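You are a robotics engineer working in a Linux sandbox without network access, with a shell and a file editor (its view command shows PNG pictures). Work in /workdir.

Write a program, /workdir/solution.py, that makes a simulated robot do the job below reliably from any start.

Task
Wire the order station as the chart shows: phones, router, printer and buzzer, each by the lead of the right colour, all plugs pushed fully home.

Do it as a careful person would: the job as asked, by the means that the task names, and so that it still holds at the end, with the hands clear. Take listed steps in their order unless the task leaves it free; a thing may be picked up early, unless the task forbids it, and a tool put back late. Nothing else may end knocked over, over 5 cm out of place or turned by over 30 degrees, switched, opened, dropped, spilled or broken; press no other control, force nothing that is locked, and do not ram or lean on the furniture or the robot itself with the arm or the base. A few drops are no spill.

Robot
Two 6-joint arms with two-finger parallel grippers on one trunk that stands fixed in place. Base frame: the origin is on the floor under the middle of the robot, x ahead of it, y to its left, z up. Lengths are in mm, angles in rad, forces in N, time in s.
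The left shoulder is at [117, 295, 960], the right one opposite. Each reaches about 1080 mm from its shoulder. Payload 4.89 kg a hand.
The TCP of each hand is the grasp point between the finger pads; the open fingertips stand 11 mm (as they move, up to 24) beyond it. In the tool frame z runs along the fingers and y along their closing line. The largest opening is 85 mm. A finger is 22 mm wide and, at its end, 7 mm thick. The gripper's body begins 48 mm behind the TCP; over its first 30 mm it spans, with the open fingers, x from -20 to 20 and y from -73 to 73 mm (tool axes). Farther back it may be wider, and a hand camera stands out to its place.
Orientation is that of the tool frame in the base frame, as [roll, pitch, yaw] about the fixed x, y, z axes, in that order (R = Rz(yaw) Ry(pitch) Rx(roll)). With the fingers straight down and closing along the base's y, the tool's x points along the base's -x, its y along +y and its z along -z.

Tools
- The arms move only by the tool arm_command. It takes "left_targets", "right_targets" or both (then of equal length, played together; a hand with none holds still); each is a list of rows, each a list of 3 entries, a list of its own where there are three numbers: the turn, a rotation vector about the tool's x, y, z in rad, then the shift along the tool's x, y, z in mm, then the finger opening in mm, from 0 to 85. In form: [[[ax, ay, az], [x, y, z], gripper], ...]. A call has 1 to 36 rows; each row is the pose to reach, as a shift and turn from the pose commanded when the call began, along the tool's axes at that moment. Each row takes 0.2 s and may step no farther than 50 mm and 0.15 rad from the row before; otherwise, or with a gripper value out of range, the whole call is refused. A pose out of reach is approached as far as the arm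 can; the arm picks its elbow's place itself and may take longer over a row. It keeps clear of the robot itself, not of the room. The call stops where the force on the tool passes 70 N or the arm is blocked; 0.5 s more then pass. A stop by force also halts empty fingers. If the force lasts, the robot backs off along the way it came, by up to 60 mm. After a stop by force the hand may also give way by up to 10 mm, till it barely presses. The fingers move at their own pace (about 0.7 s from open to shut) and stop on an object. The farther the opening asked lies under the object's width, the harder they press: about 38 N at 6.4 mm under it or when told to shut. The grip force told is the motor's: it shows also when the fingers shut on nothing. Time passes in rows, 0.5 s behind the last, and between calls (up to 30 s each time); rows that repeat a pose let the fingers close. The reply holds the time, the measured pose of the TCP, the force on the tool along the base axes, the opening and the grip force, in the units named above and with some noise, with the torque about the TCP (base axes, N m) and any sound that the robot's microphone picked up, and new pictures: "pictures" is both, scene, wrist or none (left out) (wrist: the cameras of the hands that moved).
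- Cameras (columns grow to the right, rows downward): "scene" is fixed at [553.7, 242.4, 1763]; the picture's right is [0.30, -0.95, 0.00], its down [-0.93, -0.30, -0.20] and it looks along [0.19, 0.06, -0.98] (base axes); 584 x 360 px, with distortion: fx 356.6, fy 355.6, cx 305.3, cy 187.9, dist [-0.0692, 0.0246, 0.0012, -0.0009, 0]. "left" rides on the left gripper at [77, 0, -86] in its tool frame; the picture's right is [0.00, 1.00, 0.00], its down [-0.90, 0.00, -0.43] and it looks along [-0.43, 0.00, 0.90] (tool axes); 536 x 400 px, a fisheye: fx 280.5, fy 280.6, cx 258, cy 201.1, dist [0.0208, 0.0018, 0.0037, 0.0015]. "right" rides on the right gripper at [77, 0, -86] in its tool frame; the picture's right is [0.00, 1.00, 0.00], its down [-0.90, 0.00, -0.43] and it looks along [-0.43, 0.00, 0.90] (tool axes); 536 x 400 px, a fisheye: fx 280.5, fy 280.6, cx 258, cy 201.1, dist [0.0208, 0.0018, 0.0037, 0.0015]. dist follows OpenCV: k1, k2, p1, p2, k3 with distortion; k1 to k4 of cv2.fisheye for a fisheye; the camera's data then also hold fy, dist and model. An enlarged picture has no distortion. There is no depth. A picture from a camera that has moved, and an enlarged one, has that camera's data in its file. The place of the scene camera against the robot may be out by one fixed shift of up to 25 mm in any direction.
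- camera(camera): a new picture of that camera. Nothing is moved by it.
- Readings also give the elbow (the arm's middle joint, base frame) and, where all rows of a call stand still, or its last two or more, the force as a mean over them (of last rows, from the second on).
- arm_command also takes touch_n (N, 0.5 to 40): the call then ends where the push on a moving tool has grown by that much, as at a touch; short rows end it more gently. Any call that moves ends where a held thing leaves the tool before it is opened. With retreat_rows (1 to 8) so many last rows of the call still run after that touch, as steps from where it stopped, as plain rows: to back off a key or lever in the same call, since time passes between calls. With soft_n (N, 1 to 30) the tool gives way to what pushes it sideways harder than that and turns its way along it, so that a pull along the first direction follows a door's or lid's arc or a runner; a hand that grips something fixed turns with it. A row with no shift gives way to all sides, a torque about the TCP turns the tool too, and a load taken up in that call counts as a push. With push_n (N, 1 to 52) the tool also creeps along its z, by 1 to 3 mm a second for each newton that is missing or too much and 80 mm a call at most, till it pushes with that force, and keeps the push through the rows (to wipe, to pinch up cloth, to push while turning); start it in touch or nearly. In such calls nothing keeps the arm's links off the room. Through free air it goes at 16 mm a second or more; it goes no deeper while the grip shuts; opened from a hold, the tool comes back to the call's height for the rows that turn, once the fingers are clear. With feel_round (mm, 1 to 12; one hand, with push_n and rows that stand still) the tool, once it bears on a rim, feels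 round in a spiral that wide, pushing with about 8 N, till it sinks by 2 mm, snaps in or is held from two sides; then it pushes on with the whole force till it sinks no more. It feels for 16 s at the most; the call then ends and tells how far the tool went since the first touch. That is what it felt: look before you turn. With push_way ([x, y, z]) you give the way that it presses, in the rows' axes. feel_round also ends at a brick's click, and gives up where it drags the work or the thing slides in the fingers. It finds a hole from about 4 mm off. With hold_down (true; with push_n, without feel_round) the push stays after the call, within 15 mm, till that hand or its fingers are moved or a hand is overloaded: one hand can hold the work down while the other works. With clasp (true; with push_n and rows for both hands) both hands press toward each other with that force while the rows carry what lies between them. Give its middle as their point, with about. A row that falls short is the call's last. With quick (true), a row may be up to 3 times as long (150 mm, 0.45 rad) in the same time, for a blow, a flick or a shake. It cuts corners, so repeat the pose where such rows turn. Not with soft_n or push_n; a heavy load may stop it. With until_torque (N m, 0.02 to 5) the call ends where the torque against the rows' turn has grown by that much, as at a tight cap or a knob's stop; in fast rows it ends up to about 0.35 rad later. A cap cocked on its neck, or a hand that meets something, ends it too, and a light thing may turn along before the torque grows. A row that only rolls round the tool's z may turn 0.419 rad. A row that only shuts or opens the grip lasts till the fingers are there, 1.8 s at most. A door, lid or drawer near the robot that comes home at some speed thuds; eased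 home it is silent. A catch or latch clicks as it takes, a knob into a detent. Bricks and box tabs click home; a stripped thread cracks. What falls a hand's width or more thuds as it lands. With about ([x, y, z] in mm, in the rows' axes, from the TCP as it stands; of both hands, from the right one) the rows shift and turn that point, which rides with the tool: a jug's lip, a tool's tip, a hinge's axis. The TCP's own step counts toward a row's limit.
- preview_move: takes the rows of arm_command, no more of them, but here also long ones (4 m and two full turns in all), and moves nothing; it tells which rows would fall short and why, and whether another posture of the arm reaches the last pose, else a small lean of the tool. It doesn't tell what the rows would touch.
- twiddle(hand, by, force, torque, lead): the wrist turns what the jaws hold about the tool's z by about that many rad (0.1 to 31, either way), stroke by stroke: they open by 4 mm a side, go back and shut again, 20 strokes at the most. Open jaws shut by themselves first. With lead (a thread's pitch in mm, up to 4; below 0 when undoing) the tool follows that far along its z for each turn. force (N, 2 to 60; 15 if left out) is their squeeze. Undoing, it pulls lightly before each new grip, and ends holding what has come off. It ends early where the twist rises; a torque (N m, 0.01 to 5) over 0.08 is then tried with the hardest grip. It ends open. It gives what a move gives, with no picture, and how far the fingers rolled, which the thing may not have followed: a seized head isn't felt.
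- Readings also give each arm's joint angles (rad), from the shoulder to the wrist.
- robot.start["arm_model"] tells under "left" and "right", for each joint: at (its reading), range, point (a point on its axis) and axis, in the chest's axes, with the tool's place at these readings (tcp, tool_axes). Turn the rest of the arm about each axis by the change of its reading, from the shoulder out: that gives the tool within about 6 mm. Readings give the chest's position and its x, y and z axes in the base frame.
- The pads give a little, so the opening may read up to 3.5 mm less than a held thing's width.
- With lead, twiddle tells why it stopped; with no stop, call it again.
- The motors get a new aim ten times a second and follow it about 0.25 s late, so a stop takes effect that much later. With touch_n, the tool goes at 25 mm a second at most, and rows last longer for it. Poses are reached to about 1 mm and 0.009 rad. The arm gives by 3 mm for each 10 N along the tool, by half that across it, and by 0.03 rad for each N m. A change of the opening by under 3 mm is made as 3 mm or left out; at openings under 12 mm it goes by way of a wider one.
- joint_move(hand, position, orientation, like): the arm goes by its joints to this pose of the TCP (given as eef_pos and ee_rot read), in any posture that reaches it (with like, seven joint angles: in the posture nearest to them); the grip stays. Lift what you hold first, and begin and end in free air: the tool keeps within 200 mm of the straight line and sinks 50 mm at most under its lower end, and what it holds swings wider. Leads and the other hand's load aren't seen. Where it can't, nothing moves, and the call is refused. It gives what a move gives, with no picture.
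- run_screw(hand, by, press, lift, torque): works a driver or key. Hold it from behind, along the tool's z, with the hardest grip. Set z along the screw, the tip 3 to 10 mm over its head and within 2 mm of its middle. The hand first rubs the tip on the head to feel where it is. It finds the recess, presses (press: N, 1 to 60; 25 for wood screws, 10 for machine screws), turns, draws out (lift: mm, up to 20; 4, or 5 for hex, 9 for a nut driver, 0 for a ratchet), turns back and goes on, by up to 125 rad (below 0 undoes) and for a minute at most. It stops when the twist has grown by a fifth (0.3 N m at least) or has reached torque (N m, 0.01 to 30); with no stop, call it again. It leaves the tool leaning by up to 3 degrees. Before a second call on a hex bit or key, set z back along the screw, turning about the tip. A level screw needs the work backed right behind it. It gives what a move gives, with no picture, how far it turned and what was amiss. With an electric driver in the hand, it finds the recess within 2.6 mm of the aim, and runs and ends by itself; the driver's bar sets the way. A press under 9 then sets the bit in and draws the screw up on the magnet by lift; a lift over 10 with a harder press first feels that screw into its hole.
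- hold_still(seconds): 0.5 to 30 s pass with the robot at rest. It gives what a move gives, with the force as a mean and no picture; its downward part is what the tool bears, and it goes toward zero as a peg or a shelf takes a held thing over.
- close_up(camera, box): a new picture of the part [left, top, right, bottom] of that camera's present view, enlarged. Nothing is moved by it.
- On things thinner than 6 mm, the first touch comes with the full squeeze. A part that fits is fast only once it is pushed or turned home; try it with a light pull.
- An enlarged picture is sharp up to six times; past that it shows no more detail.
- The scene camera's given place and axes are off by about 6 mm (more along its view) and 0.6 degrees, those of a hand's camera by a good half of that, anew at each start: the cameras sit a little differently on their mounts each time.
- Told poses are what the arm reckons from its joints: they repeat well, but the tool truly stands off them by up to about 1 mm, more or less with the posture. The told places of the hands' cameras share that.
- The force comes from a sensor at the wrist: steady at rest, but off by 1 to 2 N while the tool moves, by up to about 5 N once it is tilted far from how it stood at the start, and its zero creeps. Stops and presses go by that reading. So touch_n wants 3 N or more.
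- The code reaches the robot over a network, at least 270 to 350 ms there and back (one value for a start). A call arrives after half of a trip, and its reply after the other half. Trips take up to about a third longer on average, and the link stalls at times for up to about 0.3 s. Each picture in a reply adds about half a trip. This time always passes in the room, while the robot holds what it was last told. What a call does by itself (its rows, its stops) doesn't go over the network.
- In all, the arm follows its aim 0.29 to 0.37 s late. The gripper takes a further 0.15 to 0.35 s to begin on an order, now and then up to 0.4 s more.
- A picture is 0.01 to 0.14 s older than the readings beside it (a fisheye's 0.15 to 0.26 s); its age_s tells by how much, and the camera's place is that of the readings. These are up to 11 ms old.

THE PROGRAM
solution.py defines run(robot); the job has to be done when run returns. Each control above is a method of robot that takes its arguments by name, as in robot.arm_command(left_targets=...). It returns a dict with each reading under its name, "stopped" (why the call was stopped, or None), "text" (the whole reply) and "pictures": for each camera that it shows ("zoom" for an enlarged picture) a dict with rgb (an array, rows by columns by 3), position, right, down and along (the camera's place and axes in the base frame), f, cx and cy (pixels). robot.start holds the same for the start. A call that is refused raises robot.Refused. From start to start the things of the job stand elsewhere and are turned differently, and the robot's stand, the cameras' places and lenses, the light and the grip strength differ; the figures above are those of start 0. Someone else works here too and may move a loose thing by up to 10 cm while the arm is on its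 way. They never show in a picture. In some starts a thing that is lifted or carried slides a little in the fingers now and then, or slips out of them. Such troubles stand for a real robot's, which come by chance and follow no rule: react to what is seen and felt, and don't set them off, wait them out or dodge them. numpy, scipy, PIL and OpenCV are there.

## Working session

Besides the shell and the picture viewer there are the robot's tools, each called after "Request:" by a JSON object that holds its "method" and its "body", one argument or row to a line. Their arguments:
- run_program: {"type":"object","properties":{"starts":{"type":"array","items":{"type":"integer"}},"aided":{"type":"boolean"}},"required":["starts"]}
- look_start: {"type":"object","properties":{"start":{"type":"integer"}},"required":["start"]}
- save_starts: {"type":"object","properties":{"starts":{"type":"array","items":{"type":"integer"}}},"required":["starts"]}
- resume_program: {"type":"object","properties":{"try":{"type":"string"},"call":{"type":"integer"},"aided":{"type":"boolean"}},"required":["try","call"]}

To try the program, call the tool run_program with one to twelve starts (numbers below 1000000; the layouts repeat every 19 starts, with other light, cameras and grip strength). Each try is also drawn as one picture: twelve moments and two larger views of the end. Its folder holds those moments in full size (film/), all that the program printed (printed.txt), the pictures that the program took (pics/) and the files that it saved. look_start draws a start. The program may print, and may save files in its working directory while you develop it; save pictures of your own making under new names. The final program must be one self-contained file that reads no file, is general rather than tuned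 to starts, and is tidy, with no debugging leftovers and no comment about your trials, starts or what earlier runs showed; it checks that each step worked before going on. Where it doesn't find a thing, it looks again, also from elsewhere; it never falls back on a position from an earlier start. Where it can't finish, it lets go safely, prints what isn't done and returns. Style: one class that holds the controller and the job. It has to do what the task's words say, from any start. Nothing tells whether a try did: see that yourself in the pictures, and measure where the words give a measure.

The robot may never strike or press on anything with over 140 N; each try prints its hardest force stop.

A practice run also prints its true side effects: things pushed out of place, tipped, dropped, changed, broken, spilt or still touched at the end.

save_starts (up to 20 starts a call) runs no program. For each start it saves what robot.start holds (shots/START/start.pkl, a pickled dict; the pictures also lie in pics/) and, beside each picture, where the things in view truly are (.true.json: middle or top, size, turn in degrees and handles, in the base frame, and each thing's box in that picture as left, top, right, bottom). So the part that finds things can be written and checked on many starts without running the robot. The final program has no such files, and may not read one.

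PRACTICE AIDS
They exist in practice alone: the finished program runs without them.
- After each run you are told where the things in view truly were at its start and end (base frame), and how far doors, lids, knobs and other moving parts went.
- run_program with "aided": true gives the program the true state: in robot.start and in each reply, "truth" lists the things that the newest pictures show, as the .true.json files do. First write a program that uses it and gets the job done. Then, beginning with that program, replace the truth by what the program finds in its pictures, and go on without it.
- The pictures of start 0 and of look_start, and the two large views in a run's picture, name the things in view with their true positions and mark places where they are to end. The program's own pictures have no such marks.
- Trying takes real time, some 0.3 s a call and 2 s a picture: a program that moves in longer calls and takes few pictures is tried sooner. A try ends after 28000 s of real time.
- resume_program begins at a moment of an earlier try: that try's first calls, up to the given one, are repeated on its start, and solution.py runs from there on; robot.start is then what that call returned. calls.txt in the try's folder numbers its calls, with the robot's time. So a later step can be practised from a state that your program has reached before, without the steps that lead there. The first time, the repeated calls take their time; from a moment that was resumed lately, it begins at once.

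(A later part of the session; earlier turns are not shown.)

```bash
cd /workdir && sed -n 1190,1532p solution.py; cat fin.sh mk.sh; ls src src_v7; ls *.py
```

```text
        return any(mean(plug, views, spots) for mean in dict.fromkeys(means[first:] + means[:first]))

    # ---- Plugging in

    def must_cross(self, colour, y, to):
        """Whether a plug has to pass over other, wired leads on its way to the right."""
        return any(to < SOCKETS[name][1] < y for name in self.seated if name not in CHART[colour])

    def swing(self, held, start, end, yaw=0.0):
        """Raises a held plug high over a place in the row, which draws its lead from under others, and down at another."""
        goal = holding(held, np.array([-65, end, SOCKET_HEIGHT + 68]))
        for height, y in itertools.product((370, 320, 260, 200), (min(start, 440), min(start, 300))):
            top = np.r_[-95, y, height, goal[3:] + [yaw, 0, 0]]
            if self.spare_reach(self.hand, top) > 15:
                span = 0.65 * (y - goal[1])
                over = np.r_[-95, y - span, np.sqrt(max(height ** 2 - span ** 2, 130 ** 2)), top[3:]]
                self.move(back_off(self.pose(), 60 * (self.pose()[2] < 100)), top, over, goal, stride=30)
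                return

    def hoist(self, held, name):
        """Hoists a held plug till its whole lead hangs, and lays the other end down to the left of a socket."""
        y, points = SOCKETS[name][1], hand_points(held.size[0])
        tops = [np.r_[-100, min(y + 350, 430) - less, height, yaw, 0, tilt] for height in (540, 490, 440)
                for less in (0, 60) for yaw in (-1.3, -0.8, -0.3, 0.2, 0.7) for tilt in (0.3, 0.7, 1.1)]
        top = next((top for top in tops if self.spare_reach(self.hand, top) > 15 and self.room(top, points) > 28), None)
        if top is not None:
            self.move(self.pose() + [-20, 0, 70, 0, 0, 0], top, stride=20, rest=10)
            self.swing(held, top[1] - 110, min(y, top[1] - 340), -1.2)

    def check_grip(self, held):
        """A held plug as the camera now shows it; None where it has gone."""
        if not self.has(held):
            return None
        guess = in_room(held, self.pose())
        view = self.look(guess.place - 3 * guess.axes[:, 0], 32)
        plug = fit_plug([view], guess, (2, 1, 0.6, 0.12, 0.03, 0.008))
        if plug.fit < 0.65:   # it may have slid in the fingers
            slid = fit_plug([view], guess, (5, 1, 3, 0.15, 0.2, 0.008), 7.0)
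            plug = slid if slid.fit > plug.fit + 0.1 else plug
        return in_hand(plug, self.pose()) if plug.fit > 0.25 else held

    def press(self, held, aim, force):
        """Pushes a held plug along a socket's axis with a force; gives how deep its tip went and if it clicked."""
        stopped = self.move(holding(held, aim + [KINDS[held.kind]["pin"][0] + 14, 0, 0]), stride=1.5, touch_n=force)
        clicked = "snap" in self.reply["text"]
        if not stopped:
            self.move(self.pose(), rest=1)
        return in_room(held, self.pose()).tip[0], clicked

    def plug_in(self, gripped, name):
        """Pushes a gripped plug home in a socket and lets go; False if it slips out, or has to be laid down again."""
        held, hole, length = gripped, socket_place(name), KINDS[gripped.kind]["pin"][0]
        if self.has(held):
            self.travel(holding(held, hole + [-65, 0, 18]), stride=25, rest=2)
        offsets = [(0, 0), (0, -1.3), (0, 1.3), (1.2, 0), (-1.2, 0)]
        for count in range(len(offsets)):
            held = self.check_grip(held)
            if held is None:
                return False
            if held.place[2] - gripped.place[2] > 4.5 or held.axes[:, 0] @ gripped.axes[:, 0] < np.cos(0.25):
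                break   # sunk or turned in the fingers, it would not bear the push
            if count == 0:
                self.move(holding(held, hole + [-35, 0, 0]), holding(held, hole + [-19, 0, 0]), stride=12, rest=2)
                hole = find_holes(self.look(hole, 16), [name], 3, 0.5)[0].get(name, hole)
            aim = hole + [0, *offsets[count]]
            self.move(holding(held, aim - [3, 0, 0]), stride=8, rest=2)
            depth, clicked = self.press(held, aim, 24)
            if clicked and self.has(held):
                depth, _ = self.press(held, aim, 16)
                if depth > length - 3:
                    self.let_go(held.size[0])
                    self.seated.add(name)
                    self.moved[held.colour] = 0
                    return True
            if count == 0 and 0.9 < abs(depth - 0.7) < 5:
                # The front stopped the tip off its reckoned place: the plug sits elsewhere along the line of sight.
                offsets.insert(1, (0, np.clip(0.7 - depth, -3.5, 3.5)))
            self.move(holding(held, aim - [22, 0, 0]), stride=4, rest=2)
        wish = np.array([-120, hole[1], 0])
        self.move(holding(gripped, hole + [-60, 0, 10]), holding(gripped, hole + [-50, 0, 110]), stride=25, rest=2)
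        self.lay_down(held, free_spots(self.look(wish, 110), wish, 50), above=6)   # pressed down, its cable could kink
        return False

    def take_seated(self, name):
        """Grips a plug as it sits in its socket; gives it as the hand has it, or None with the hand open and clear."""
        def grip_pose(plug):
            return np.r_[plug.place - plug.axes @ [5, 0, plug.size[1] / 2 - 1], 0, 0, 0.25 + max(plug.angles[2], 0)]

        home, views = seated_plug(name), []
        hand = next((hand for hand in self.workers() if self.spare_reach(hand, grip_pose(home)) > 5), None)
        if hand is None or not self.use(hand):
            return None
        for pose in (self.from_above(hand, home.place, 215), back_off(grip_pose(home), 45)):
            if pose is not None:
                self.travel(pose, opening=50, rest=2)
                views.append(self.look(home.place, 40))
        ways = itertools.product((0, 5), (0, -0.3, 0.3), (0, 0.3))
        fits = [fit_plug(views, seated_plug(name, *way), ASKEW) for way in ways]
        plug = max(fits + [replace(home, fit=0.3)], key=lambda plug: plug.fit)
        pose = grip_pose(plug)
        self.move(back_off(pose, 45), opening=plug.size[0] + 11 + 14 * abs(plug.angles[0]), stride=15, rest=2)
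        in_line = np.r_[pose[0], home.place[1], pose[2:]]   # on the way there a finger turns the plug straight
        if not self.move(pose, in_line, stride=4, rest=1, touch_n=7):
            self.move(opening=0, rest=1)
            held = squared(in_hand(plug, self.pose()))
            if self.has(held):
                return held
        self.let_go(plug.size[0])
        return None

    def unplug(self, name):
        """Draws a plug out of its socket; gives it as the hand has it, or None with the hand open and clear."""
        held = self.take_seated(name)
        if held is None:
            return None
        stopped = self.move(self.pose() - [30, 0, 0, 0, 0, 0], stride=2, touch_n=35)
        if stopped or not self.has(held):
            self.let_go(held.size[0])
            return None
        self.seated.discard(name)
        self.popped = False
        return held

    def plug_anew(self, name, lean):
        """Unplugs a plug that isn't quite home, draws slack against the way it leans and plugs it in again."""
        held = self.unplug(name)
        if held:
            out = holding(held, socket_place(name) + [-65, 0, 18])
            self.move(out, out - [0, np.clip(50 * lean, -70, 70), 0, 0, 0, 0], stride=5, touch_n=4)
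            self.plug_in(held, name)

    def lay_anew(self, colour):
        """Unplugs a half wired lead, hoists it, lays its other end on the open counter and plugs it in again."""
        name = next((name for name in CHART[colour] if name in self.seated), None)
        held = name and self.unplug(name)
        if held:
            self.hoist(held, name)
            self.plug_in(held, name)
        return bool(held)

    # ---- The job

    def socket_for(self, plug):
        return next(name for name in self.open_ends(plug.colour) if SOCKETS[name][0] == plug.kind)

    def next_ends(self, colour, found):
        """The loose plugs of a lead with their views and sockets, in the order that leaves the lead uncrossed."""
        ends = self.open_ends(colour)
        if len(found) < 2:
            return [(plug, view, self.socket_for(plug)) for plug, view in found]
        (a, _), (b, _) = found
        if len(self.open_kinds(colour)) == 2:
            fits = [[read_plug([view], colour, [SOCKETS[name][0]], plug.place[:2], plug.angles[0]).fit for name in ends]
                    for plug, view in found]
            swap = fits[0][1] + fits[1][0] > fits[0][0] + fits[1][1]
        else:
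            swap = np.cross(a.axes[:, 0] + b.axes[:, 0], a.place - b.place)[2] + 0.2 * (a.place - b.place)[1] > 0
        right, left = found[::-1] if swap else found
        pairs = [(*right, ends[0]), (*left, ends[1])]
        return pairs[::-1] if SOCKETS[ends[1]][1] > right[0].place[1] + 40 else pairs

    def clear_before(self, name, colour):
        """Moves another lead's plug from under a socket; False if none is in the way that can be moved."""
        y = SOCKETS[name][1]

        def in_the_way(plugs):
            return [plug for plug in plugs if plug.colour != colour and self.moved[plug.colour] < 4
                    and plug.place[0] > -72 and abs(plug.place[1] - y) < 34]

        if in_the_way(self.loose):
            view, plugs = self.overview(y + 40)
            for rough in in_the_way(plugs):
                plug, views = self.inspect(rough, view)
                if plug and self.ease(plug, views, (y - 45, y + 45)):
                    return True
        return False

    def secure(self, rough, view, y):
        """Draws a lead's other plug away along the row where the slack could pull it off the counter."""
        if rough.place[0] > -170 or rough.place[1] > y + 310 or self.moved[rough.colour] > 1:
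            return False
        plug, views = self.inspect(rough, view)
        return bool(plug) and self.ease(plug, views, (-np.inf, min(y + 335, plug.place[1] + 80)))

    def work_on(self, rough, view, name, others, woven=False):
        """Plugs one end in, or else makes that easier; False if neither works.  A woven lead is carried low."""
        colour, y = rough.colour, SOCKETS[name][1]
        if self.clear_before(name, colour) or \
                self.must_cross(colour, rough.place[1], y) and any(self.secure(*other, y) for other in others):
            return True
        plug, views = self.inspect(rough, view)
        if plug is None:
            return False
        if plug.kind != SOCKETS[name][0]:   # the close look tells the kinds apart better
            name = self.socket_for(plug)
            y = SOCKETS[name][1]
        grasp = None if plug.on_side else self.best_grasp(plug, views, name)
        if (grasp is None or grasp.cost > 2.5 + self.moved[colour] or self.missed > 1) and self.ease(plug, views):
            self.missed = 0
            return True
        held = grasp and self.take(plug, views, grasp, name)
        self.missed = 0 if held else self.missed + bool(grasp)
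        if held and held.on_side:
            self.moved[colour] += 1
            self.lay_down(held, better_spots(view, plug))
        elif held:
            ends = [SOCKETS[end][1] for end in CHART[colour] if end in self.seated] + [other.place[1] for other, _ in others]
            if self.must_cross(colour, plug.place[1], y) and not woven:
                self.swing(held, (ends + [plug.place[1]])[0] + 20, y)
            return self.plug_in(held, name)
        return bool(grasp)

    def wire(self, colour):
        """Works on one lead until both its ends are in or it makes no headway."""
        idle = 0
        for _ in range(14):
            if self.popped:
                self.review()
            if not self.open_ends(colour) or idle > 2:
                return
            found = self.find(colour, 70 * (idle % 2))
            if not any(self.work_on(plug, view, name, [other for other in found if other[0] is not plug])
                       for plug, view, name in self.next_ends(colour, found)):
                idle += 1
            if (idle == 2 or self.moved[colour] > 5) and self.lay_anew(colour):
                idle = 0

    def look_over(self, pair):
        """A view of two leads that lie side by side, and their loose ends, each with its socket and the other lead."""
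        known = [plug.place[1] for plug in self.loose if plug.colour in pair]
        view, plugs = self.overview(np.clip(max(known, default=330) - 130, 0, 330))
        ends = []
        for colour, rival in (pair, pair[::-1]):
            found = sorted(((plug, view) for plug in plugs if plug.colour == colour), key=lambda item: -item[0].fit)
            ends += [(plug, name, rival) for plug, _, name in self.next_ends(colour, found[:len(self.open_ends(colour))])]
        return view, ends

    def lying_under(self, pair):
        """Those of two leads across which the other one lies."""
        if not all(self.open_ends(colour) for colour in pair):
            return set()
        view, ends = self.look_over(pair)
        return {plug.colour for plug, _, rival in ends if covered_length(view, plug, rival) > 60}

    def lift_over(self, rough, view, start, end):
        """Lifts a plug over a cable that runs from start to end, and lays it along that; False if it can't."""
        plug, views = self.inspect(rough, view)
        if plug is None:
            return False
        yaw, spots = np.arctan2(*(end - start)[::-1]), better_spots(view, plug)
        across = heading(yaw + np.pi / 2)[:2]
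        beyond = (spots[:, :2] - start) @ across * np.sign((start - plug.place[:2]) @ across) > 18
        return beyond.any() and self.lift_aside(plug, views, spots[beyond], yaw)

    def unweave(self, pair):
        """Plugs in the right ends of two leads that are wound round each other, each once its cable lies on top."""
        for count in range(8):
            if self.seated.issuperset(CHART[colour][0] for colour in pair):
                return
            view, ends = self.look_over(pair)
            rights, lefts = [], []
            for plug, name, rival in ends:
                leg = follow(view, plug, rival)
                away = np.linalg.norm(leg - plug.place[:2], axis=1)
                if name == CHART[plug.colour][0]:
                    rights.append((away.max(), leg[away.argmax()], plug, name))
                else:
                    lefts.append((plug, leg))
            if not rights:
                return
            rights.sort(key=lambda right: right[0])
            covers = [(other, view, end, plug.place[:2]) for _, end, plug, _ in rights for other, leg in lefts
                      if other.colour != plug.colour and np.linalg.norm(leg - end, axis=1).min() < 7]
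            length, _, plug, name = rights[-1]
            if not (length < 160 and count < 3 and any(self.lift_over(*cover) for cover in covers)):
                self.work_on(plug, view, name, [], woven=True)

    def review(self):
        """Looks at all plugs that were pushed in; drops the missing from the list and notes those not quite home."""
        seen, self.popped = {}, False
        for y in (-270, -30, 240):
            view, _ = self.overview(y)
            for name in self.seated if view else ():
                if abs(SOCKETS[name][1] - y) < 125:
                    seen[name] = max((fit_plug([view], seated_plug(name, *way), SEATED, 4.0)
                                      for way in ((0, 0), (7, 0), (0, -0.3), (0, 0.3))), key=lambda plug: plug.fit)
        self.seated -= {name for name, plug in seen.items() if plug.fit < 0.2}
        offsets = {name: (seen[name].place - seated_plug(name).place)[:2] for name in self.seated if name in seen}
        usual = np.median([np.zeros(2), *offsets.values()], 0)
        self.unsettled = {name: y - usual[1] for name, (x, y) in sorted(offsets.items())
                          if x < usual[0] - 2.4 or abs(y - usual[1]) > 1.4}

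    def begin(self):
        """Finds the station and surveys it, looking again from the hand's new place if need be."""
        views = [view_of(picture) for picture in self.robot.start["pictures"].values()]
        for _ in range(3):
            place = locate_station(views)
            self.station = {hand: place.copy() for hand in self.hands}
            charger = np.r_[socket_place("charger 2"), 0, 0, 0.25]
            if self.use(max(self.workers(), key=lambda hand: self.spare_reach(hand, charger))):
                for y in (300, 20):
                    self.overview(y)
                return True
            self.travel(np.array([-200.0, 0, 300, 0, 0, 0]), rest=2)
            views = [view_of(self.robot.camera(camera=name)["pictures"][name]) for name in ("scene", self.hand)]
        return False

    def go_round(self):
        """Plugs in anew what is unsettled, wires what is loose and looks it all over; True if the job is then done."""
        for name, lean in self.unsettled.items():
            self.plug_anew(name, lean)
        for colour in SHORT_RUNS:
            self.wire(colour)
        under = self.lying_under(LONG_RUNS)
        if len(under) == 2:
            self.unweave(LONG_RUNS)
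            under = self.lying_under(LONG_RUNS)
        for colour in sorted(LONG_RUNS, key=lambda colour: colour in under):
            self.wire(colour)
        self.review()
        return not self.unfinished() and not self.popped

    def unfinished(self):
        """The sockets without a plug fully home."""
        return [name for name in SOCKETS if name not in self.seated or name in self.unsettled]

    def run(self):
        """Does the job, in several rounds if need be, takes the hand clear and says what is left undone."""
        for _ in range(4):
            try:
                if not (self.surveyed or self.begin()) or self.go_round():
                    break
            except (self.robot.Refused, LookupError, ValueError) as error:
                print(f"A step was broken off: {error}")
                self.set_down()
        if self.hand:
            self.park()
        left = self.unfinished()
        print("Not done: no plug is fully home in " + ", ".join(left) if left else "All twelve plugs are home.")


def run(robot):
    Wiring(robot).run()
sh mk.sh
{ grep -v '#D$' lib.py; printf '\n\ndef run(robot):\n    Wiring(robot).run()\n'; } > final.py
cp final.py solution.py
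cat src/a_head.py src/b_holes.py src/c_plugs.py src/d_*.py src/e_class.py src/f_*.py > lib.py
cat lib.py dev.py > solution.py
src:
a_head.py
b_holes.py
c_plugs.py
d_maps.py
e_class.py
f_job.py

src_v7:
a_head.py
b_holes.py
c_plugs.py
d_maps.py
e_class.py
f_job.py
allv.py
base.py
ct.py
dev.py
e1.py
e10.py
e11.py
e12.py
e2.py
e3.py
e4.py
e5.py
e6.py
e7.py
e8.py
e9.py
ed.py
final.py
final_v6.py
lastv.py
lay.py
lg2.py
lib.py
lint.py
mont.py
ov.py
ovs.py
p1.py
p2.py
p3.py
res.py
show.py
solution.py
t.py
t2.py
t3.py
t_far.py
t_g.py
t_gh.py
t_k.py
t_p.py
t_p2.py
t_p3.py
t_p4.py
t_sv.py
t_un.py
t_w.py
viz.py
```

```bash
cd /workdir && ls -lt *.py | head -24; for f in dev.py res.py t_un.py e12.py e11.py ovs.py; do echo "=== $f"; cat $f | head -70; done; cat runs/033_start100/pics/360_zoom.json
```

```text
-rw-r--r-- 1 agent agent 84689 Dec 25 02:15 solution.py
-rw-r--r-- 1 agent agent 84689 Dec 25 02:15 final.py
-rw-r--r-- 1 agent agent 88301 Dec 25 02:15 lib.py
-rw-r--r-- 1 agent agent   200 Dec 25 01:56 e12.py
-rw-r--r-- 1 agent agent   560 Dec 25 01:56 t_p4.py
-rw-r--r-- 1 agent agent   484 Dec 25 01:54 t_p3.py
-rw-r--r-- 1 agent agent  1066 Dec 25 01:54 t_p2.py
-rw-r--r-- 1 agent agent   904 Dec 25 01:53 t_p.py
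-rw-r--r-- 1 agent agent  2984 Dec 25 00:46 lg2.py
-rw-r--r-- 1 agent agent  2301 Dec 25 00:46 res.py
-rw-r--r-- 1 agent agent    79 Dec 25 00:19 e11.py
-rw-r--r-- 1 agent agent  1214 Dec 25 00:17 t_far.py
-rw-r--r-- 1 agent agent 84245 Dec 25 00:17 final_v6.py
-rw-r--r-- 1 agent agent   612 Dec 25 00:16 allv.py
-rw-r--r-- 1 agent agent   545 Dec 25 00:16 lastv.py
-rw-r--r-- 1 agent agent   133 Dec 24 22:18 e10.py
-rw-r--r-- 1 agent agent   138 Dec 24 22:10 e9.py
-rw-r--r-- 1 agent agent  1043 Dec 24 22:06 t_w.py
-rw-r--r-- 1 agent agent 11795 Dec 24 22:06 p3.py
-rw-r--r-- 1 agent agent  1126 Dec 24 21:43 e8.py
-rw-r--r-- 1 agent agent   443 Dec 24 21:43 e7.py
-rw-r--r-- 1 agent agent   335 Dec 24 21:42 ovs.py
-rw-r--r-- 1 agent agent   852 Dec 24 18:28 lint.py
-rw-r--r-- 1 agent agent  1460 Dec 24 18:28 dev.py
=== dev.py


import os, pickle, time, builtins
np.set_printoptions(suppress=True, linewidth=200)
LOG = open('log.txt', 'w')
def note(*w):
    builtins.print(*w, file=LOG, flush=True)
def say(p):
    return f"{p.kind}{' SIDE' if p.on_side else ''} {p.place.round(1)} {np.degrees(p.angles).round(0)} {p.fit:.2f}"
class Dev(Wiring):
    n = 0
    def look(self, middle, radius):
        v = super().look(middle, radius)
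        Dev.n += 1
        keep = {k: x for k, x in v.items() if k not in ('raw', 'paints', 'fingers', 'rgb')}
        keep['jpg'] = cv2.imencode('.jpg', v['rgb'][..., ::-1], [cv2.IMWRITE_JPEG_QUALITY, 97, cv2.IMWRITE_JPEG_SAMPLING_FACTOR, cv2.IMWRITE_JPEG_SAMPLING_FACTOR_444])[1]
        state = dict(seated=set(self.seated), station=self.station, mount_error=self.mount_error, arm=self.arm, offset=getattr(self, 'offset', 0), lens={h: {k: x for k, x in l.items() if k != 'rgb'} for h, l in self.lens.items()})
        with open(f'v{Dev.n:03d}.pkl', 'wb') as f: pickle.dump(dict(keep, hand=self.hand, middle=middle, radius=radius, time=self.reply['time_s'], **state), f)
        LOG.write(f'[{Dev.n}]')
        return v

def run(robot):
    t0 = time.time(); w = Dev(robot); left = None
    try: w.run(); left = w.unfinished()
    except Exception:
        import traceback; note(traceback.format_exc()); print(traceback.format_exc()[-600:])
    note('END', left, w.reply['time_s'], 'real', round(time.time() - t0), 'cpu', round(time.process_time()))

=== res.py
"""res.py RUN VIEW exp.py : builds solution.py that resumes just after that view, with the state of then."""
import sys,pickle,types,base64,subprocess,re
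subprocess.run(['sh','mk.sh'])
from viz import *
def state(run,n):
    s=int(run.split('start')[1].split('_')[0]); v=pickle.load(open(f'runs/{run}/v{n:03d}.pkl','rb'))
    if 'lens' in v: lens,arm=v['lens'],v['arm']
    else:
        w=Wiring(types.SimpleNamespace(start=pickle.load(open(f'shots/{s}/start.pkl','rb')))); lens,arm=w.lens,w.arm
    lens={h:{k:x for k,x in l.items() if k!='rgb'} for h,l in lens.items()}
    calls=[l.split()[0] for l in open(f'runs/{run}/calls.txt') if 'close_up' in l]
    off=v.get('offset',0)
    return dict(lens=lens,arm=arm,station=v['station'],mount_error=v['mount_error'],seated=v['seated'],hand=v['hand'],offset=off+n),calls[off+n-1]
def plain(x):
    if isinstance(x,dict): return '{'+','.join(f'{k!r}:{plain(v)}' for k,v in x.items())+'}'
    if isinstance(x,np.ndarray): return f'np.array({x.tolist()!r})'
    if isinstance(x,np.generic): return repr(x.item())
    return repr(x)
args=sys.argv[2:]; states=[]
for run,n in zip(args[::2],args[1::2]):
    st,call=state(run,int(n)); t=pickle.load(open(f'runs/{run}/v{int(n):03d}.pkl','rb'))['time']; print(run,'call',call,'time',t); states.append((t,st))
open('solution.py','a').write('\nSTATES=['+','.join(f'({t},{plain(s)})' for t,s in states)+']\n'+'''
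def run(robot):
    w=Dev.__new__(Dev); w.robot=robot; w.hands=("left","right"); w.reply=robot.hold_still(seconds=0.5)
    w.__dict__.update(min(STATES,key=lambda s:abs(s[0]+1.2-w.reply['time_s']))[1])
    for l in w.lens.values(): l['rgb']=np.zeros((400,536,3),np.uint8)
    w.aim={h:w.reading(h) for h in w.hands}; w.opening={h:(0.0 if w.reply[h+'_finger_force']>15 else w.reply[h+'_opening'].__round__()) for h in w.hands}
    w.opening={h:min(o,85) for h,o in w.opening.items()}
    w.surveyed={w.hand}; w.unsettled={}; w.loose=[]; w.views=[]; w.failed=[]; w.moved=dict.fromkeys(CHART,0); w.popped=False; w.missed=0
    t0=time.time()
    try: experiment(w)
    except Exception:
        import traceback; note(traceback.format_exc()); print(traceback.format_exc()[-600:])
    note('END',sorted(set(SOCKETS)-w.seated),w.reply['time_s'],'real',round(time.time()-t0))
'''+open(sys.argv[1]).read())
=== t_un.py
from show import *
import glob
done=set()
for run in sorted(glob.glob('runs/01[58]_*')):
    run=run[5:]; s=int(run.split('start')[1])
    if s==24: continue
    for n in range(8,16):
        v=load(run,n)
        if v['radius']==165 and v['middle'][1]==300: break
    else: print(run,'none'); continue
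    out=[]
    for c,r in (('yellow','green'),('green','yellow')):
        ps=sorted((read_plug([v],c,['usb-a','usb-c'],sp,y) for sp,y in spot_plugs(v,c,v['middle'],175)),key=lambda p:p.kind)
        out+=[f'{c[0]}{p.kind[-1]} {np.array(uncovered(v,p,r)).astype(int)}' for p in ps if p.fit>0.42]
    print(s%19,s,n,*out)
=== e12.py
def experiment(w):
    held=in_hand(Plug('yellow','usb-a',np.array([-87.6,-19.8,57.6]),np.eye(3)),w.pose())
    w.opening[w.hand]=0
    w.plug_in(held,'charger 3')
    w.wire('yellow')
    w.review()
=== e11.py
def experiment(w):
    w.opening[w.hand]=85
    w.wire('green')
    w.review()
=== ovs.py
import glob,pickle,sys,subprocess
run=sys.argv[1]; y=int(sys.argv[2])
ns=[str(int(f[-7:-4])) for f in sorted(glob.glob(f'/workdir/runs/{run}/v*.pkl')) if (v:=pickle.load(open(f,'rb')))['radius']==165 and int(v['middle'][1])==y]
subprocess.run(['python3','show.py',str(min(len(ns),4)),sys.argv[3] if len(sys.argv)>3 else '0.7',run]+ns)
{"position": [669.0, 265.0, 1088.1], "right": [0.0014, 1.0, -0.0032], "down": [0.8053, 0.0008, 0.593], "along": [0.593, -0.0033, -0.8053], "f": 484.3, "cx": 261.4, "cy": 480.3, "age_s": 0.237}
```

```bash
cd /workdir && sed -n 160,266p solution.py; sed -n 594,935p solution.py
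```

```text
        place = tries[score > score.max() - 0.1].mean(0)
    return place


def socket_place(name):
    return np.array([0.0, SOCKETS[name][1], SOCKET_HEIGHT])


def hole_pattern(kind, res):
    """A filter that answers to a hole's light rim round its dark inside."""
    w, h = KINDS[kind]["hole"]
    size = [2 * int((side / 2 + 0.9) * res) + 1 for side in (w, h)]
    a, b = ((np.arange(4 * n) - (4 * n - 1) / 2) / (4 * res) for n in size)
    if KINDS[kind]["round"]:
        depth = np.hypot(a[None], b[:, None]) - w / 2
    else:
        depth = np.maximum(abs(a[None]) - w / 2, abs(b[:, None]) - h / 2)
    rim, inside = (cv2.resize((abs(depth - mid) < 0.33).astype(np.float32), size, interpolation=cv2.INTER_AREA)
                   for mid in (0.33, -0.33))
    return rim / rim.sum() - inside / inside.sum()


def find_holes(view, names, search, play, res=6):
    """Where the named sockets show on the fronts, all shifted by up to search and each by play more; and how plainly."""
    reach = int((search + play + 9) * res)
    steps = np.arange(-reach, reach + 1) / res
    grey = np.log(view["rgb"][..., 1:].sum(2, dtype=np.float32) + 12)
    scores = []
    for name in names:
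        pixels = project(view, socket_place(name) + grid(0, steps, steps)[0].transpose(1, 0, 2))
        score = cv2.filter2D(sample(grey, pixels, float(grey.mean())), -1, hole_pattern(SOCKETS[name][0], res))
        scores.append(cv2.GaussianBlur(score, (0, 0), 0.7))
    slack = 2 * int(play * res) + 1
    joint = sum(cv2.dilate(score, np.ones((slack, slack), np.uint8)) for score in scores)
    joint[np.maximum(abs(steps)[None], abs(steps)[:, None]) > search] = -np.inf
    row, column = np.argwhere(joint > joint.max() - 0.01).mean(0)
    near = np.maximum(abs(np.arange(len(steps)) - column)[None], abs(np.arange(len(steps)) - row)[:, None]) <= slack / 2 + 2
    found = {}
    for name, score in zip(names, scores):
        j, i = np.unravel_index(np.where(near, score, -np.inf).argmax(), score.shape)
        if score[j, i] > 0.25:
            shift = [np.clip((a - c) / (2 * (a + c) - 4 * b - 1e-9), -1, 1) / res
                     for a, b, c in (score[j, i - 1:i + 2], score[j - 1:j + 2, i])]
            found[name] = socket_place(name) + [0, steps[i] + shift[0], steps[j] + shift[1]]
    return found, joint.max()


def sight_holes(view, names, search):
    """The pixels of the named sockets, in a view whose place may be off by search in any direction."""
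    tries = []
    for nearer in np.linspace(-1.3, 1.3, 7) * search if len(names) > 2 else (0,):
        shifted = dict(view, position=view["position"] + nearer * view["axes"][2])
        found, score = find_holes(shifted, names, search, 1 + search / 12)
        tries.append((score, {name: project(shifted, place) for name, place in found.items()}))
    return max(tries, key=lambda item: item[0])[1]


def tool_axes(pose):
    """The tool's axes for a pose [x, y, z, yaw, lean, tilt]."""
    return rot("ZXY", [pose[3], pose[4], -pose[5]]) @ np.diag([-1.0, 1.0, -1.0])


def hand_pieces(opening):
    """The corners of the hand's convex pieces, in the tool's axes from between the fingertips."""
    g, back = opening / 2, 7.0 * max(opening / 55 - 30 / 55, 0) ** 2
    # Each piece by its lower and its upper end: half its width, y from and to, height over the fingertips.
    finger = [((11, g, g + 7.5, 0), (11, g, g + 7.5, 37.5)), ((8, g + 7, g + 8, 6), (8, g + 7, g + 14, 16)),
              ((8, g + 7, g + 14, 16), (11, g + 7, g + 16, 38)), ((19.5, g + 4, g + 18, 36), (19.5, g + 4, g + 31, 46)),
              ((19.5, g + 4, g + 31, 46), (19.5, 10, max(65, g + 32), 85)),
              ((19.5, 10, max(65, g + 32), 85), (19.5, 0, max(62, g + 32), 112)), ((38, 0, 42, 98), (45, 0, 45, 190))]
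    pieces = [[(x, side * y, -h - back * (h < 50)) for w, y0, y1, h in ends for x in (-w, w) for y in (y0, y1)]
              for ends in finger for side in (-1, 1)]
    return np.array(pieces + [list(itertools.product((52, 102), (-25, 25), (-100, -145)))], float)


def hand_points(opening):
    """Points along the edges of the hand's pieces."""
    pieces = hand_pieces(opening)
    pairs = [(i, i | bit) for i in range(8) for bit in (1, 2, 4) if not i & bit]
    return np.concatenate([np.linspace(piece[i], piece[j], 2 + int(np.linalg.norm(piece[i] - piece[j]) / 9))
                           for piece in pieces for i, j in pairs])


def clearance(points, boxes):
    """The least distance between points and boxes; zero or less where they overlap."""
    boxes = np.array(boxes, float)
    near = boxes[((boxes[:, 0] < points.max(0) + 30) & (boxes[:, 1] > points.min(0) - 30)).all(1)]
    gaps = np.maximum(near[:, :1] - points, points - near[:, 1:])
    return (np.linalg.norm(np.maximum(gaps, 0), axis=-1) + np.minimum(gaps.max(-1), 0)).min(initial=30.0)


def hand_mask(view):
    """The pixels that the camera's own fingers cover."""
    mask = np.zeros(view["rgb"].shape[:2], np.uint8)
    for piece in view["pose"][:3] + hand_pieces(view["opening"])[:10] @ tool_axes(view["pose"]).T:
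        cv2.fillConvexPoly(mask, cv2.convexHull(np.rint(project(view, piece)).astype(np.int32)), 1)
    return mask


def in_sight(view, points, pixels):
    """Which points neither a device nor a finger hides, given the pixels at which they should show."""
    way = points - view["position"] + 1e-9
    seen = sample(view["fingers"], pixels, 1, smooth=False) == 0
    for box in DEVICES:
        a, b = ((corner - view["position"]) / way for corner in box)
        enter, leave = np.minimum(a, b).max(-1), np.maximum(a, b).min(-1)
        seen &= (enter > leave) | (enter > 0.995) | (leave < 0)
    return replace(held, place=held.place * [1, 0, 1], axes=np.stack([along, across, np.cross(along, across)], 1))


@dataclass
class Grasp:
    """A way to take a plug: the fingers come down at landing, slide along the plug and shut at pose."""
    cost: float
    hand: str
    pose: np.ndarray
    landing: np.ndarray
    opening: float


class Wiring:
    """Moves the hands, looks with their cameras and wires the station."""

    def __init__(self, robot):
        self.robot = robot
        self.reply = robot.start
        self.hands = ("left", "right")
        self.aim = {hand: self.reading(hand) for hand in self.hands}
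        self.opening = {hand: 85.0 for hand in self.hands}
        self.station = {}
        self.mount_error = {hand: np.zeros(6) for hand in self.hands}
        self.lens, self.arm = {}, {}
        for hand in self.hands:
            place, axes = self.reading(hand)
            view = view_of(robot.start["pictures"][hand])
            self.lens[hand] = dict(view, position=(view["position"] - place) @ axes, axes=view["axes"] @ axes)
            self.arm[hand] = self.arm_measures(robot.start, hand)
        self.hand = None          # the hand at work; the other one is parked
        self.surveyed = set()     # the hands that know the station's exact place
        self.seated = set()       # the sockets that hold their plugs
        self.unsettled = {}       # of these, the ones last seen askew or short of home, each with its sideways lean
        self.loose = []           # the loose plugs, as they were seen last
        self.popped = False       # whether a plug was heard to come out since the last review
        self.missed = 0           # how many tries in a row failed to take a plug
        self.failed = []          # poses at which a grasp did not work
        self.moved = dict.fromkeys(CHART, 0)   # for each colour, how often a plug was moved aside

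    # ---- Frames and reach

    @staticmethod
    def arm_measures(start, hand):
        """The arm's base point, its sideways offset and the lengths of its links."""
        model = start["arm_model"][hand]
        point, across = np.array(model["point"]), np.array(model["axis"][1])
        flat = point - np.outer(point @ across, across)
        tool = np.array(model["axis"][6])
        wrist = point[6] + tool * ((point[5] - point[6]) @ tool)
        return dict(base=start["chest position"] + point[0] @ np.array(start["chest axes"]),
                    offset=(wrist - point[0]) @ across, tool=np.linalg.norm(wrist - model["tcp"]),
                    wrist=np.linalg.norm(wrist - point[5]),
                    span=np.linalg.norm(flat[3] - flat[1]) + np.linalg.norm(flat[4] - flat[3]))

    def reading(self, hand):
        """The measured place and axes of the TCP in the base frame."""
        return np.array(self.reply[hand + "_eef_pos"], float), rot("xyz", self.reply[hand + "_ee_rot"])

    def to_base(self, hand, pose):
        station = self.station[hand]
        turn, axes = rot("z", station[3]), tool_axes(pose)
        return station[:3] + turn @ (pose[:3] - FINGERTIP * axes[:, 2]), turn @ axes

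    def to_pose(self, hand, place, axes):
        station = self.station[hand]
        turn = rot("z", -station[3])
        return pose_of(turn @ (place + FINGERTIP * axes[:, 2] - station[:3]), turn @ axes)

    def pose(self):
        return self.to_pose(self.hand, *self.reading(self.hand))

    def force(self):
        return rot("z", -self.station[self.hand][3]) @ self.reply[self.hand + "_force"]

    def gap(self):
        return self.reply[self.hand + "_opening"]

    def posture(self, hand, pose):
        """How much reach the arm has to spare at a pose, and the way the arm then points."""
        arm = self.arm[hand]
        place, axes = self.to_base(hand, pose)
        wrist = place - arm["tool"] * axes[:, 2] - arm["base"]
        way = np.arctan2(wrist[1], wrist[0]) - np.arcsin(np.clip(arm["offset"] / np.hypot(*wrist[:2]), -1, 1))
        link = np.cross(axes[:, 2], heading(way + np.pi / 2))
        wrist = wrist - arm["wrist"] * link / np.linalg.norm(link)
        distance = np.hypot(wrist @ heading(way), wrist[2])
        return min(arm["span"] - distance, distance - 150), way - self.station[hand][3]

    def spare_reach(self, hand, pose):
        spare, way = self.posture(hand, pose)
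        return spare if abs(wrap(pose[3] - way)) < 2.85 else -100.0

    def obstacles(self):
        """The devices, the surrounds and the seated plugs as boxes."""
        return DEVICES + SURROUNDS + [(socket_place(name) - [HOUSING + BOOT, 8.5, 6], socket_place(name) + [0, 8.5, 6])
                                      for name in self.seated]

    def room(self, pose, points):
        """How far the hand's points stay from all obstacles at a pose."""
        return clearance(pose[:3] + points @ tool_axes(pose).T, self.obstacles())

    # ---- Moving

    def send(self, targets, **options):
        """Plays TCP targets of the base frame as the rows of one call; tells why it stopped, if it did."""
        hand = self.hand
        place, axes = self.aim[hand]
        rows = [[Rotation.from_matrix(axes.T @ turn).as_rotvec().tolist(), ((to - place) @ axes).tolist(),
                 float(self.opening[hand])] for to, turn in targets]
        self.reply = self.robot.arm_command(**{hand + "_targets": rows}, **options)
        still = len(rows) > 2 and np.allclose(targets[-3][0], targets[-1][0]) and np.allclose(targets[-3][1], targets[-1][1])
        settled = still and np.linalg.norm(self.reply[hand + "_force"]) < 4
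        fell_short = self.reply["stopped"] or "commanded pose" in self.reply["text"]
        self.popped |= "pop" in self.reply["text"]
        self.aim[hand] = self.reading(hand) if fell_short or settled else targets[-1]
        return self.reply["stopped"]

    def steps(self, poses, stride):
        """Poses in small steps from the hand's aim through the given ones, within the wrist's range."""
        path = [self.to_pose(self.hand, *self.aim[self.hand])] + [np.array(pose, float) for pose in poses]
        for pose in path:
            way = self.posture(self.hand, pose)[1]
            pose[3] = way + wrap(pose[3] - way)
        out = []
        for a, b in zip(path, path[1:]):
            turn = np.linalg.norm((b - a)[3:])
            count = max(1, int(np.ceil(max((np.linalg.norm((b - a)[:3]) + FINGERTIP * turn) / stride, turn / 0.13))))
            out += [a + (b - a) * k / count for k in range(1, count + 1)]
        return out

    def move(self, *poses, stride=45.0, opening=None, rest=0, **options):
        """Moves through poses, then rests for some rows; tells why it stopped, if it did."""
        if opening is not None:
            self.opening[self.hand] = opening
        path = self.steps(poses, stride) if poses else [self.to_pose(self.hand, *self.aim[self.hand])]
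        path += [path[-1]] * rest
        for part in np.array_split(path, -(-len(path) // (22 if np.ptp(np.array(path)[:, 3]) > 2.6 else 36))):
            stopped = self.send([self.to_base(self.hand, pose) for pose in part], **options)
            if stopped:
                return stopped
        return None

    def travel(self, goal, opening=None, stride=45.0, rest=1):
        """Goes to a pose by a way that stays over the leads and clear of the devices."""
        here, routes = self.pose(), []
        points = hand_points(max(self.gap(), opening or 0))
        for back, height in ((0, 60), (-90, 60), (-120, 90), (-120, 150), (-150, 230)):
            over = [np.r_[min(pose[0], back or pose[0]), pose[1], max(pose[2], height), pose[3:]] for pose in (here, goal)]
            route = [np.r_[here[:2], over[0][2:]], *over, np.r_[goal[:2], over[1][2:]], goal]
            route = [b for a, b in zip([here] + route, route) if abs(a - b).max() > 0.01] or [goal]
            routes.append((min(self.room(pose, points) for pose in self.steps(route, 20)), route))
            if routes[-1][0] > min(10, self.room(here, points) - 0.5, self.room(goal, points) - 0.5):
                break
        return self.move(*max(routes, key=lambda route: route[0])[1], stride=stride, opening=opening, rest=rest)

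    def park(self):
        """Takes the hand up and back, between its own shoulder and the counter."""
        yaw = self.station[self.hand][3]
        place = self.arm[self.hand]["base"] + 390 * heading(yaw) + [0, 0, 150]
        home = self.to_pose(self.hand, place, rot("z", yaw) @ UPRIGHT)
        if np.linalg.norm(self.pose()[:3] - home[:3]) > 20:
            self.travel(home, rest=0)

    def workers(self):
        """The hands that have some of the station on their own side, the one at work first."""
        def inward(hand):
            side = np.sign(self.arm[hand]["base"][1])
            return min(-side * self.to_base(hand, np.r_[socket_place(name), 0, 0, 0])[0][1] for name in SOCKETS)

        return sorted((hand for hand in self.hands if inward(hand) < 150), key=lambda hand: hand != self.hand)

    def use(self, hand):
        """Makes a hand the one at work; False if it has yet to survey the station and fails to."""
        if hand != self.hand:
            self.hand = self.hands[1 - self.hands.index(hand)]
            self.park()
            self.hand = hand
        return hand in self.surveyed or self.survey()

    # ---- Looking

    @staticmethod
    def corrected(view, mount_error, station):
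        """A view of the base frame with its camera's mount corrected, in the station's frame."""
        turn = rot("z", station[3])
        position = view["position"] + mount_error[:3] @ view["axes"]
        axes = Rotation.from_rotvec(mount_error[3:]).as_matrix().T @ view["axes"]
        return dict(view, position=(position - station[:3]) @ turn, axes=axes @ turn, raw=view)

    def look(self, middle, radius):
        """An enlarged picture of what lies within radius of a point."""
        hand, lens = self.hand, self.lens[self.hand]
        place, axes = self.reading(hand)
        camera = dict(lens, position=place + axes @ lens["position"], axes=lens["axes"] @ axes.T)
        camera = self.corrected(camera, self.mount_error[hand], self.station[hand])
        rows, columns = camera["rgb"].shape[:2]
        half = camera["f"] * np.arctan(radius / np.linalg.norm(middle - camera["position"]))
        centre = np.clip(project(camera, middle), half / 2, [columns - half / 2, rows - half / 2])
        box = np.clip([*(centre - half), *(centre + half)], 0, [columns, rows] * 2)
        picture = self.robot.close_up(camera=hand, box=[int(round(v)) for v in box])["pictures"]["zoom"]
        view = self.corrected(view_of(picture), self.mount_error[hand], self.station[hand])
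        view.update(pose=self.pose(), opening=self.gap(), paints=paints(view["rgb"]))
        return dict(view, fingers=hand_mask(view))

    def vantage(self, hand, target, distance, ways, margin=12.0):
        """The first pose that is free and within reach, of those that look at a target in the given ways.

        A way is the yaw along which the camera looks, the slope by which it looks down, and the hand's tilt.
        """
        points = hand_points(85)
        for (yaw, slope, tilt), extra in itertools.product(ways, (0, 20, 40, 70)):
            pose = np.array([0, 0, 0, yaw, 0, tilt], float)
            camera = target + (distance + extra) * (np.array([0, 0, np.sin(slope)]) - np.cos(slope) * heading(yaw))
            pose[:3] = camera - tool_axes(pose) @ (self.lens[hand]["position"] - [0, 0, FINGERTIP])
            if self.spare_reach(hand, pose) > 12 and self.room(pose, points) > margin and pose[2] > 30:
                return pose
        return None

    def from_above(self, hand, target, distance, slope=1.5):
        """A pose to look down on a target from, as steeply as the arm's reach allows."""
        way = self.posture(hand, np.r_[target, 0, 0, 0])[1]
        return self.vantage(hand, target, distance, [(yaw, slope - lean, lean + 1.5 - slope)
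                                                     for lean in (0, 0.15, 0.3, 0.45) for yaw in (0, way)])

    def fit_station(self, record):
        """Fits the station's place and the camera's mount to what the hand has seen and felt; gives the misfit."""
        hand = self.hand

        def misses(x):
            out = [(x[:4] - record["rough"]) / [15, 15, 15, 0.02], x[4:] / [3, 3, 3, 0.005, 0.005, 0.005],
                   (x[2] - np.array(record["counter"])) / 0.05]
            for raw, name, pixel in record["holes"]:
                view = self.corrected(raw, x[4:], x[:4])
                scale = np.linalg.norm(socket_place(name) - view["position"]) / view["f"]
                out.append((project(view, socket_place(name)) - pixel) * scale / 0.3)
            return np.concatenate(out)

        fit = least_squares(misses, np.r_[self.station[hand], self.mount_error[hand]], loss="soft_l1",
                            x_scale=[1, 1, 1, .002, 1, 1, 1, .005, .005, .005])
        self.station[hand], self.mount_error[hand] = fit.x[:4], fit.x[4:]
        return 0.3 * np.sqrt(np.mean(fit.fun[10:] ** 2)) if record["holes"] else np.inf

    def feel_counter(self, near):
        """Touches a bare spot of the counter near a place; gives a list of the heights felt, in the base frame."""
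        pose = self.from_above(self.hand, near, 350, 1.33)
        if pose is None:
            return []
        self.travel(pose, rest=2)
        spot = free_spots(self.look(near, 165), near, 90)[0]
        self.travel(np.r_[spot[:2], 14, 0, 0, 0], opening=20, rest=2)
        touched = self.move(np.r_[spot[:2], -6, 0, 0, 0], stride=1.0, touch_n=4)
        height = self.pose()[2]
        self.move(self.pose() + 60 * UP)
        return [self.station[self.hand][2] + height] if touched and height < 3.5 else []

    def survey(self):
        """Finds the station's exact place from its sockets and the counter's height by touch; False if it can't."""
        hand, row = self.hand, list(SOCKETS)
        search = 10 if self.surveyed else 30
        record = dict(rough=self.station[hand].copy(), holes=[], counter=[])
        spare = [self.spare_reach(hand, np.r_[socket_place(name) - [70, 0, 0], 0, 0, 0.25]) for name in row]
        first = next((i for i in (3, 6, 8) if min(spare[i:i + 2]) > 30), 9)
        group, pair = row[first:first + (4 if first == 3 else 3)], row[first:first + 2]
        within = [name for name, reach in zip(row, spare) if reach > 0] or pair
        sights = [(group, 260, (0, 0.7, 0.25), search), (group, 230, (0.7, 0.65, 0.25), search * 0.8),
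                  (pair, 170, (-0.7, 0.55, 0.2), 7), (pair, 160, (0, 0.35, 0.5), 4), (pair, 170, (0, 0.8, -0.1), 4),
                  (within[:1], 190, (0, 0.55, 0.3), 6), (within[-1:], 190, (0, 0.55, 0.3), 6)]
        for count, (names, distance, way, search) in enumerate(sights):
            middle = np.mean([socket_place(name) for name in names], 0)
            pose = self.vantage(hand, middle, distance, [way, (way[0] / 2, way[1], way[2] + 0.15)], min(search + 8, 29))
            if pose is not None:
                self.travel(pose, opening=85, rest=2)
                view = self.look(middle, abs(socket_place(names[0]) - middle)[1] + search + 14)
                record["holes"] += [(view["raw"], *hole) for hole in sight_holes(view, names, search).items()]
            error = self.fit_station(record)
            if error > 0.8 or len(record["holes"]) < min(2 * count + 2, 8):
                self.station[hand], self.mount_error[hand] = record["rough"], np.zeros(6)
                return False
        record["counter"] = self.feel_counter(np.array([-110, SOCKETS[pair[0]][1], 0.0]))
        self.fit_station(record)
        if not self.surveyed:
            self.station = {other: self.station[hand].copy() for other in self.hands}
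        self.surveyed.add(hand)
        return True

    # ---- Finding plugs

    def open_ends(self, colour):
        """The sockets that still wait for a plug of a lead."""
        return [name for name in CHART[colour] if name not in self.seated]

    def open_kinds(self, colour):
        return sorted({SOCKETS[name][0] for name in self.open_ends(colour)})

    def overview(self, y, x=-105.0):
        """Looks over a stretch of the counter and notes the loose plugs on it; gives the view and these plugs."""
        middle = np.array([x, y, 0.0])
        hand = next((hand for hand in self.workers() if self.from_above(hand, middle, 360, 1.31) is not None), None)
        if hand is None or not self.use(hand):
            return None, []
        self.travel(self.from_above(hand, middle, 360, 1.31), opening=85, rest=2)
        view, plugs = self.look(middle, 165), []
        for colour, ends in CHART.items():
            kinds = self.open_kinds(colour)
            for spot, yaw in spot_plugs(view, colour, middle, 175) if kinds else ():
                if not any(np.hypot(*(spot - socket_place(name)[:2] - [4, 0])) < 22 for name in ends if name in self.seated):
                    plugs.append(read_plug([view], colour, kinds, spot, yaw))
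        plugs = [plug for plug in plugs if plug.fit > 0.42]
        self.loose = plugs + [old for old in self.loose if abs(old.place - middle).max() > 140
                              and all(np.linalg.norm(old.place - plug.place) > 12 for plug in plugs)]
        return view, plugs

    def find(self, colour, shift):
        """The loose plugs of a lead, each with the view that shows it; shift moves the search along the row."""
        ends = self.open_ends(colour)
        known = [plug.place[1] for plug in self.loose if plug.colour == colour and plug.fit > 0.52]
        near = np.clip(np.mean(known or [SOCKETS[name][1] for name in ends]) + shift, -400, 440)
        places = sorted(np.unique(np.clip(np.arange(-4, 5) * 220 + near, -400, 440)), key=lambda y: abs(y - near - 1))
        found = []
        for place in [(y,) for y in places] + [(440, 40)]:
            view, plugs = self.overview(*place)
            found += [(plug, view) for plug in plugs if plug.colour == colour
                      and all(np.linalg.norm(plug.place - other.place) > 12 for other, _ in found)]
            if sum(plug.fit > 0.52 for plug, _ in found) >= len(ends):
                break
        return sorted(found, key=lambda item: -item[0].fit)[:len(ends)]

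    def inspect(self, rough, view):
        """A plug's place from a close look down on it, or None if it isn't there; and the views that show it."""
        pose = self.from_above(self.hand, rough.place, 215)
        if pose is None:
            return rough, [view]
        self.travel(pose, rest=2)
        close = self.look(rough.place, 58)
        plug = read_plug([close], rough.colour, self.open_kinds(rough.colour), rough.place[:2], rough.angles[0])
        return plug if plug.fit > 0.45 else None, [close, view]

    # ---- Taking a plug and laying it down

    def grasp_options(self, plug, views, exact):
        """Ways to take a plug, with no regard to the devices; exact asks for those fit for plugging it in."""
```

```bash
cd /workdir && cat show.py viz.py | head -90; for r in runs/*; do n=$(ls $r/v*.pkl 2>/dev/null | wc -l); [ $n -gt 60 ] && echo -n "$(basename $r):$n "; done; echo; grep -n '#D$' src/f_job.py | tail -12; nproc
```

```text
import sys
from viz import *
def load(run,n):
    v=pickle.load(open(f'runs/{run}/v{n:03d}.pkl','rb')); v['rgb']=cv2.imdecode(v['jpg'],1)[...,::-1].copy(); v['paints']=paints(v['rgb']); v['fingers']=hand_mask(v); return v
if __name__=='__main__':
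    cols,scale=int(sys.argv[1]),float(sys.argv[2]); ims=[];lab=[]
    for a in sys.argv[3:]:
        if 'start' in a: run=a; continue
        v=load(run,int(a)); ims.append((255*(v['rgb'][...,::-1]/255.)**0.75).astype(np.uint8)); lab.append(run.split('start')[1]+':'+a)
    mont(ims,cols,'v/a.png',scale,lab)
from lib import *
import pickle
from mont import mont
CAL={0:([814.72,346.01,740.6,-0.02],[-0.74,2.71,1.08,-0.01,0.03,0.43]),20:([815.59,245.16,740.7,0.14],[1.62,1.14,-1.33,0.31,-0.11,-0.33]),36:([815.04,293.22,740.6,-0.04],[2.05,3.07,-0.91,0.15,-0.14,-0.1]),16:([814.85,345.91,740.6,-0.04],[2.09,1.56,-0.18,0.08,0.51,0.34])}
def old(s,n):
    v=pickle.load(open(f'runs/007_start{s}/v{n:03d}.pkl','rb')); st,me=map(np.array,CAL[s]); st[3]=np.radians(st[3]); me[3:]=np.radians(me[3:])
    w=Wiring.corrected(v['raw'],me,st); pose=v['pose'].copy()
    pose[:3]=(v['station'][:3]+rot('z',v['station'][3])@pose[:3]-st[:3])@rot('z',st[3]); pose[3]+=v['station'][3]-st[3]
    w.update(pose=pose,opening=v['opening']); w['paints']=paints(w['rgb']); w['fingers']=hand_mask(w); return w
PAL=np.array([[30,80,200],[0,200,0],[0,230,230],[200,100,255],[255,80,0],[255,255,255],[0,0,0],[128,128,128]],np.uint8)
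def draw(v,plugs=(),gamma=0.7,edges=True):
    im=(255*(v['rgb'][...,::-1]/255.)**gamma).astype(np.uint8).copy()
    cv2.drawContours(im,cv2.findContours(v['fingers'],cv2.RETR_LIST,cv2.CHAIN_APPROX_SIMPLE)[0],-1,(255,255,0),1)
    for p in plugs:
        pts,nr,part,pm=outline(v,p)
        for q in project(v,p.place+pts@p.axes.T): cv2.circle(im,tuple(int(a*8) for a in q),8,(0,255,0),-1,cv2.LINE_AA,3)
        if edges:
            for q in edges_near(v,p,0.7)[2]: cv2.circle(im,tuple(int(a*8) for a in q),8,(255,0,255),-1,cv2.LINE_AA,3)
    return im
def note(*w): print(*w)
import lib; lib.note=note; lib.say=lambda p: say(p)
def say(p): return f"{p.colour} {p.kind}{' SIDE' if p.on_side else ''} {p.place.round(1)} {np.degrees(p.angles).round(1)} fit {p.fit:.2f}"
np.set_printoptions(suppress=True,linewidth=150,precision=2)
008_start12:100 008_start3:86 009_start0:101 009_start1:87 009_start11:78 009_start18:164 009_start3:109 009_start4:172 009_start6:154 009_start7:91 015_start19:87 015_start21:124 015_start23:91 015_start27:102 015_start28:96 015_start31:102 015_start32:125 015_start33:90 015_start34:211 015_start37:130 015_start55:84 018_start58:82 018_start59:102 018_start60:96 018_start62:81 018_start63:82 018_start64:82 018_start67:75 018_start68:75 018_start69:234 018_start72:81 018_start73:73 018_start75:95 023_start107:252 023_start76:87 023_start79:93 023_start80:86 023_start84:91 023_start85:91 023_start88:474 023_start89:88 023_start90:173 023_start91:88 023_start93:88 023_start94:128 028_start112:83 028_start113:99 028_start126:84 028_start77:85 028_start78:78 028_start81:85 028_start82:99 028_start83:81 028_start86:81 028_start87:76 028_start95:84 028_start98:87 031_start114:84 031_start128:85 031_start133:85 031_start147:210 031_start152:90 031_start171:85 
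430:        note("  sits", name, say(plug)) #D
437:            note("  regrip", self.gap(), self.force().round(1)) #D
449:        note("  unplug", bool(stopped), self.pose().round(1), self.gap(), self.reply["text"][-60:].replace("\n", " ")) #D
463:            note("  slack", round(lean, 1), self.pose().round(), self.force().round(1), self.reply["stopped"]) #D
507:                note("  in the way", rough.colour, say(rough)) #D
517:        note("  secure", say(rough)) #D
558:            note(colour, round(self.reply["time_s"]), [say(plug) for plug, _ in found]) #D
580:        note("  shares", [(name, round(covered_length(view, plug, rival))) for plug, name, rival in ends]) #D
591:        note("  over", rough.colour, start.round(), end.round(), spots[beyond][:1]) #D
611:            note("  weave", [(name, round(length), end.round()) for length, end, _, name in rights]) #D
627:        note("review", [(name, (plug.place - socket_place(name) + [14, 0, 0]).round(1)[:2].tolist(), round(plug.fit, 2)) for name, plug in seen.items()]) #D
675:                note(__import__("traceback").format_exc()) #D
2
```

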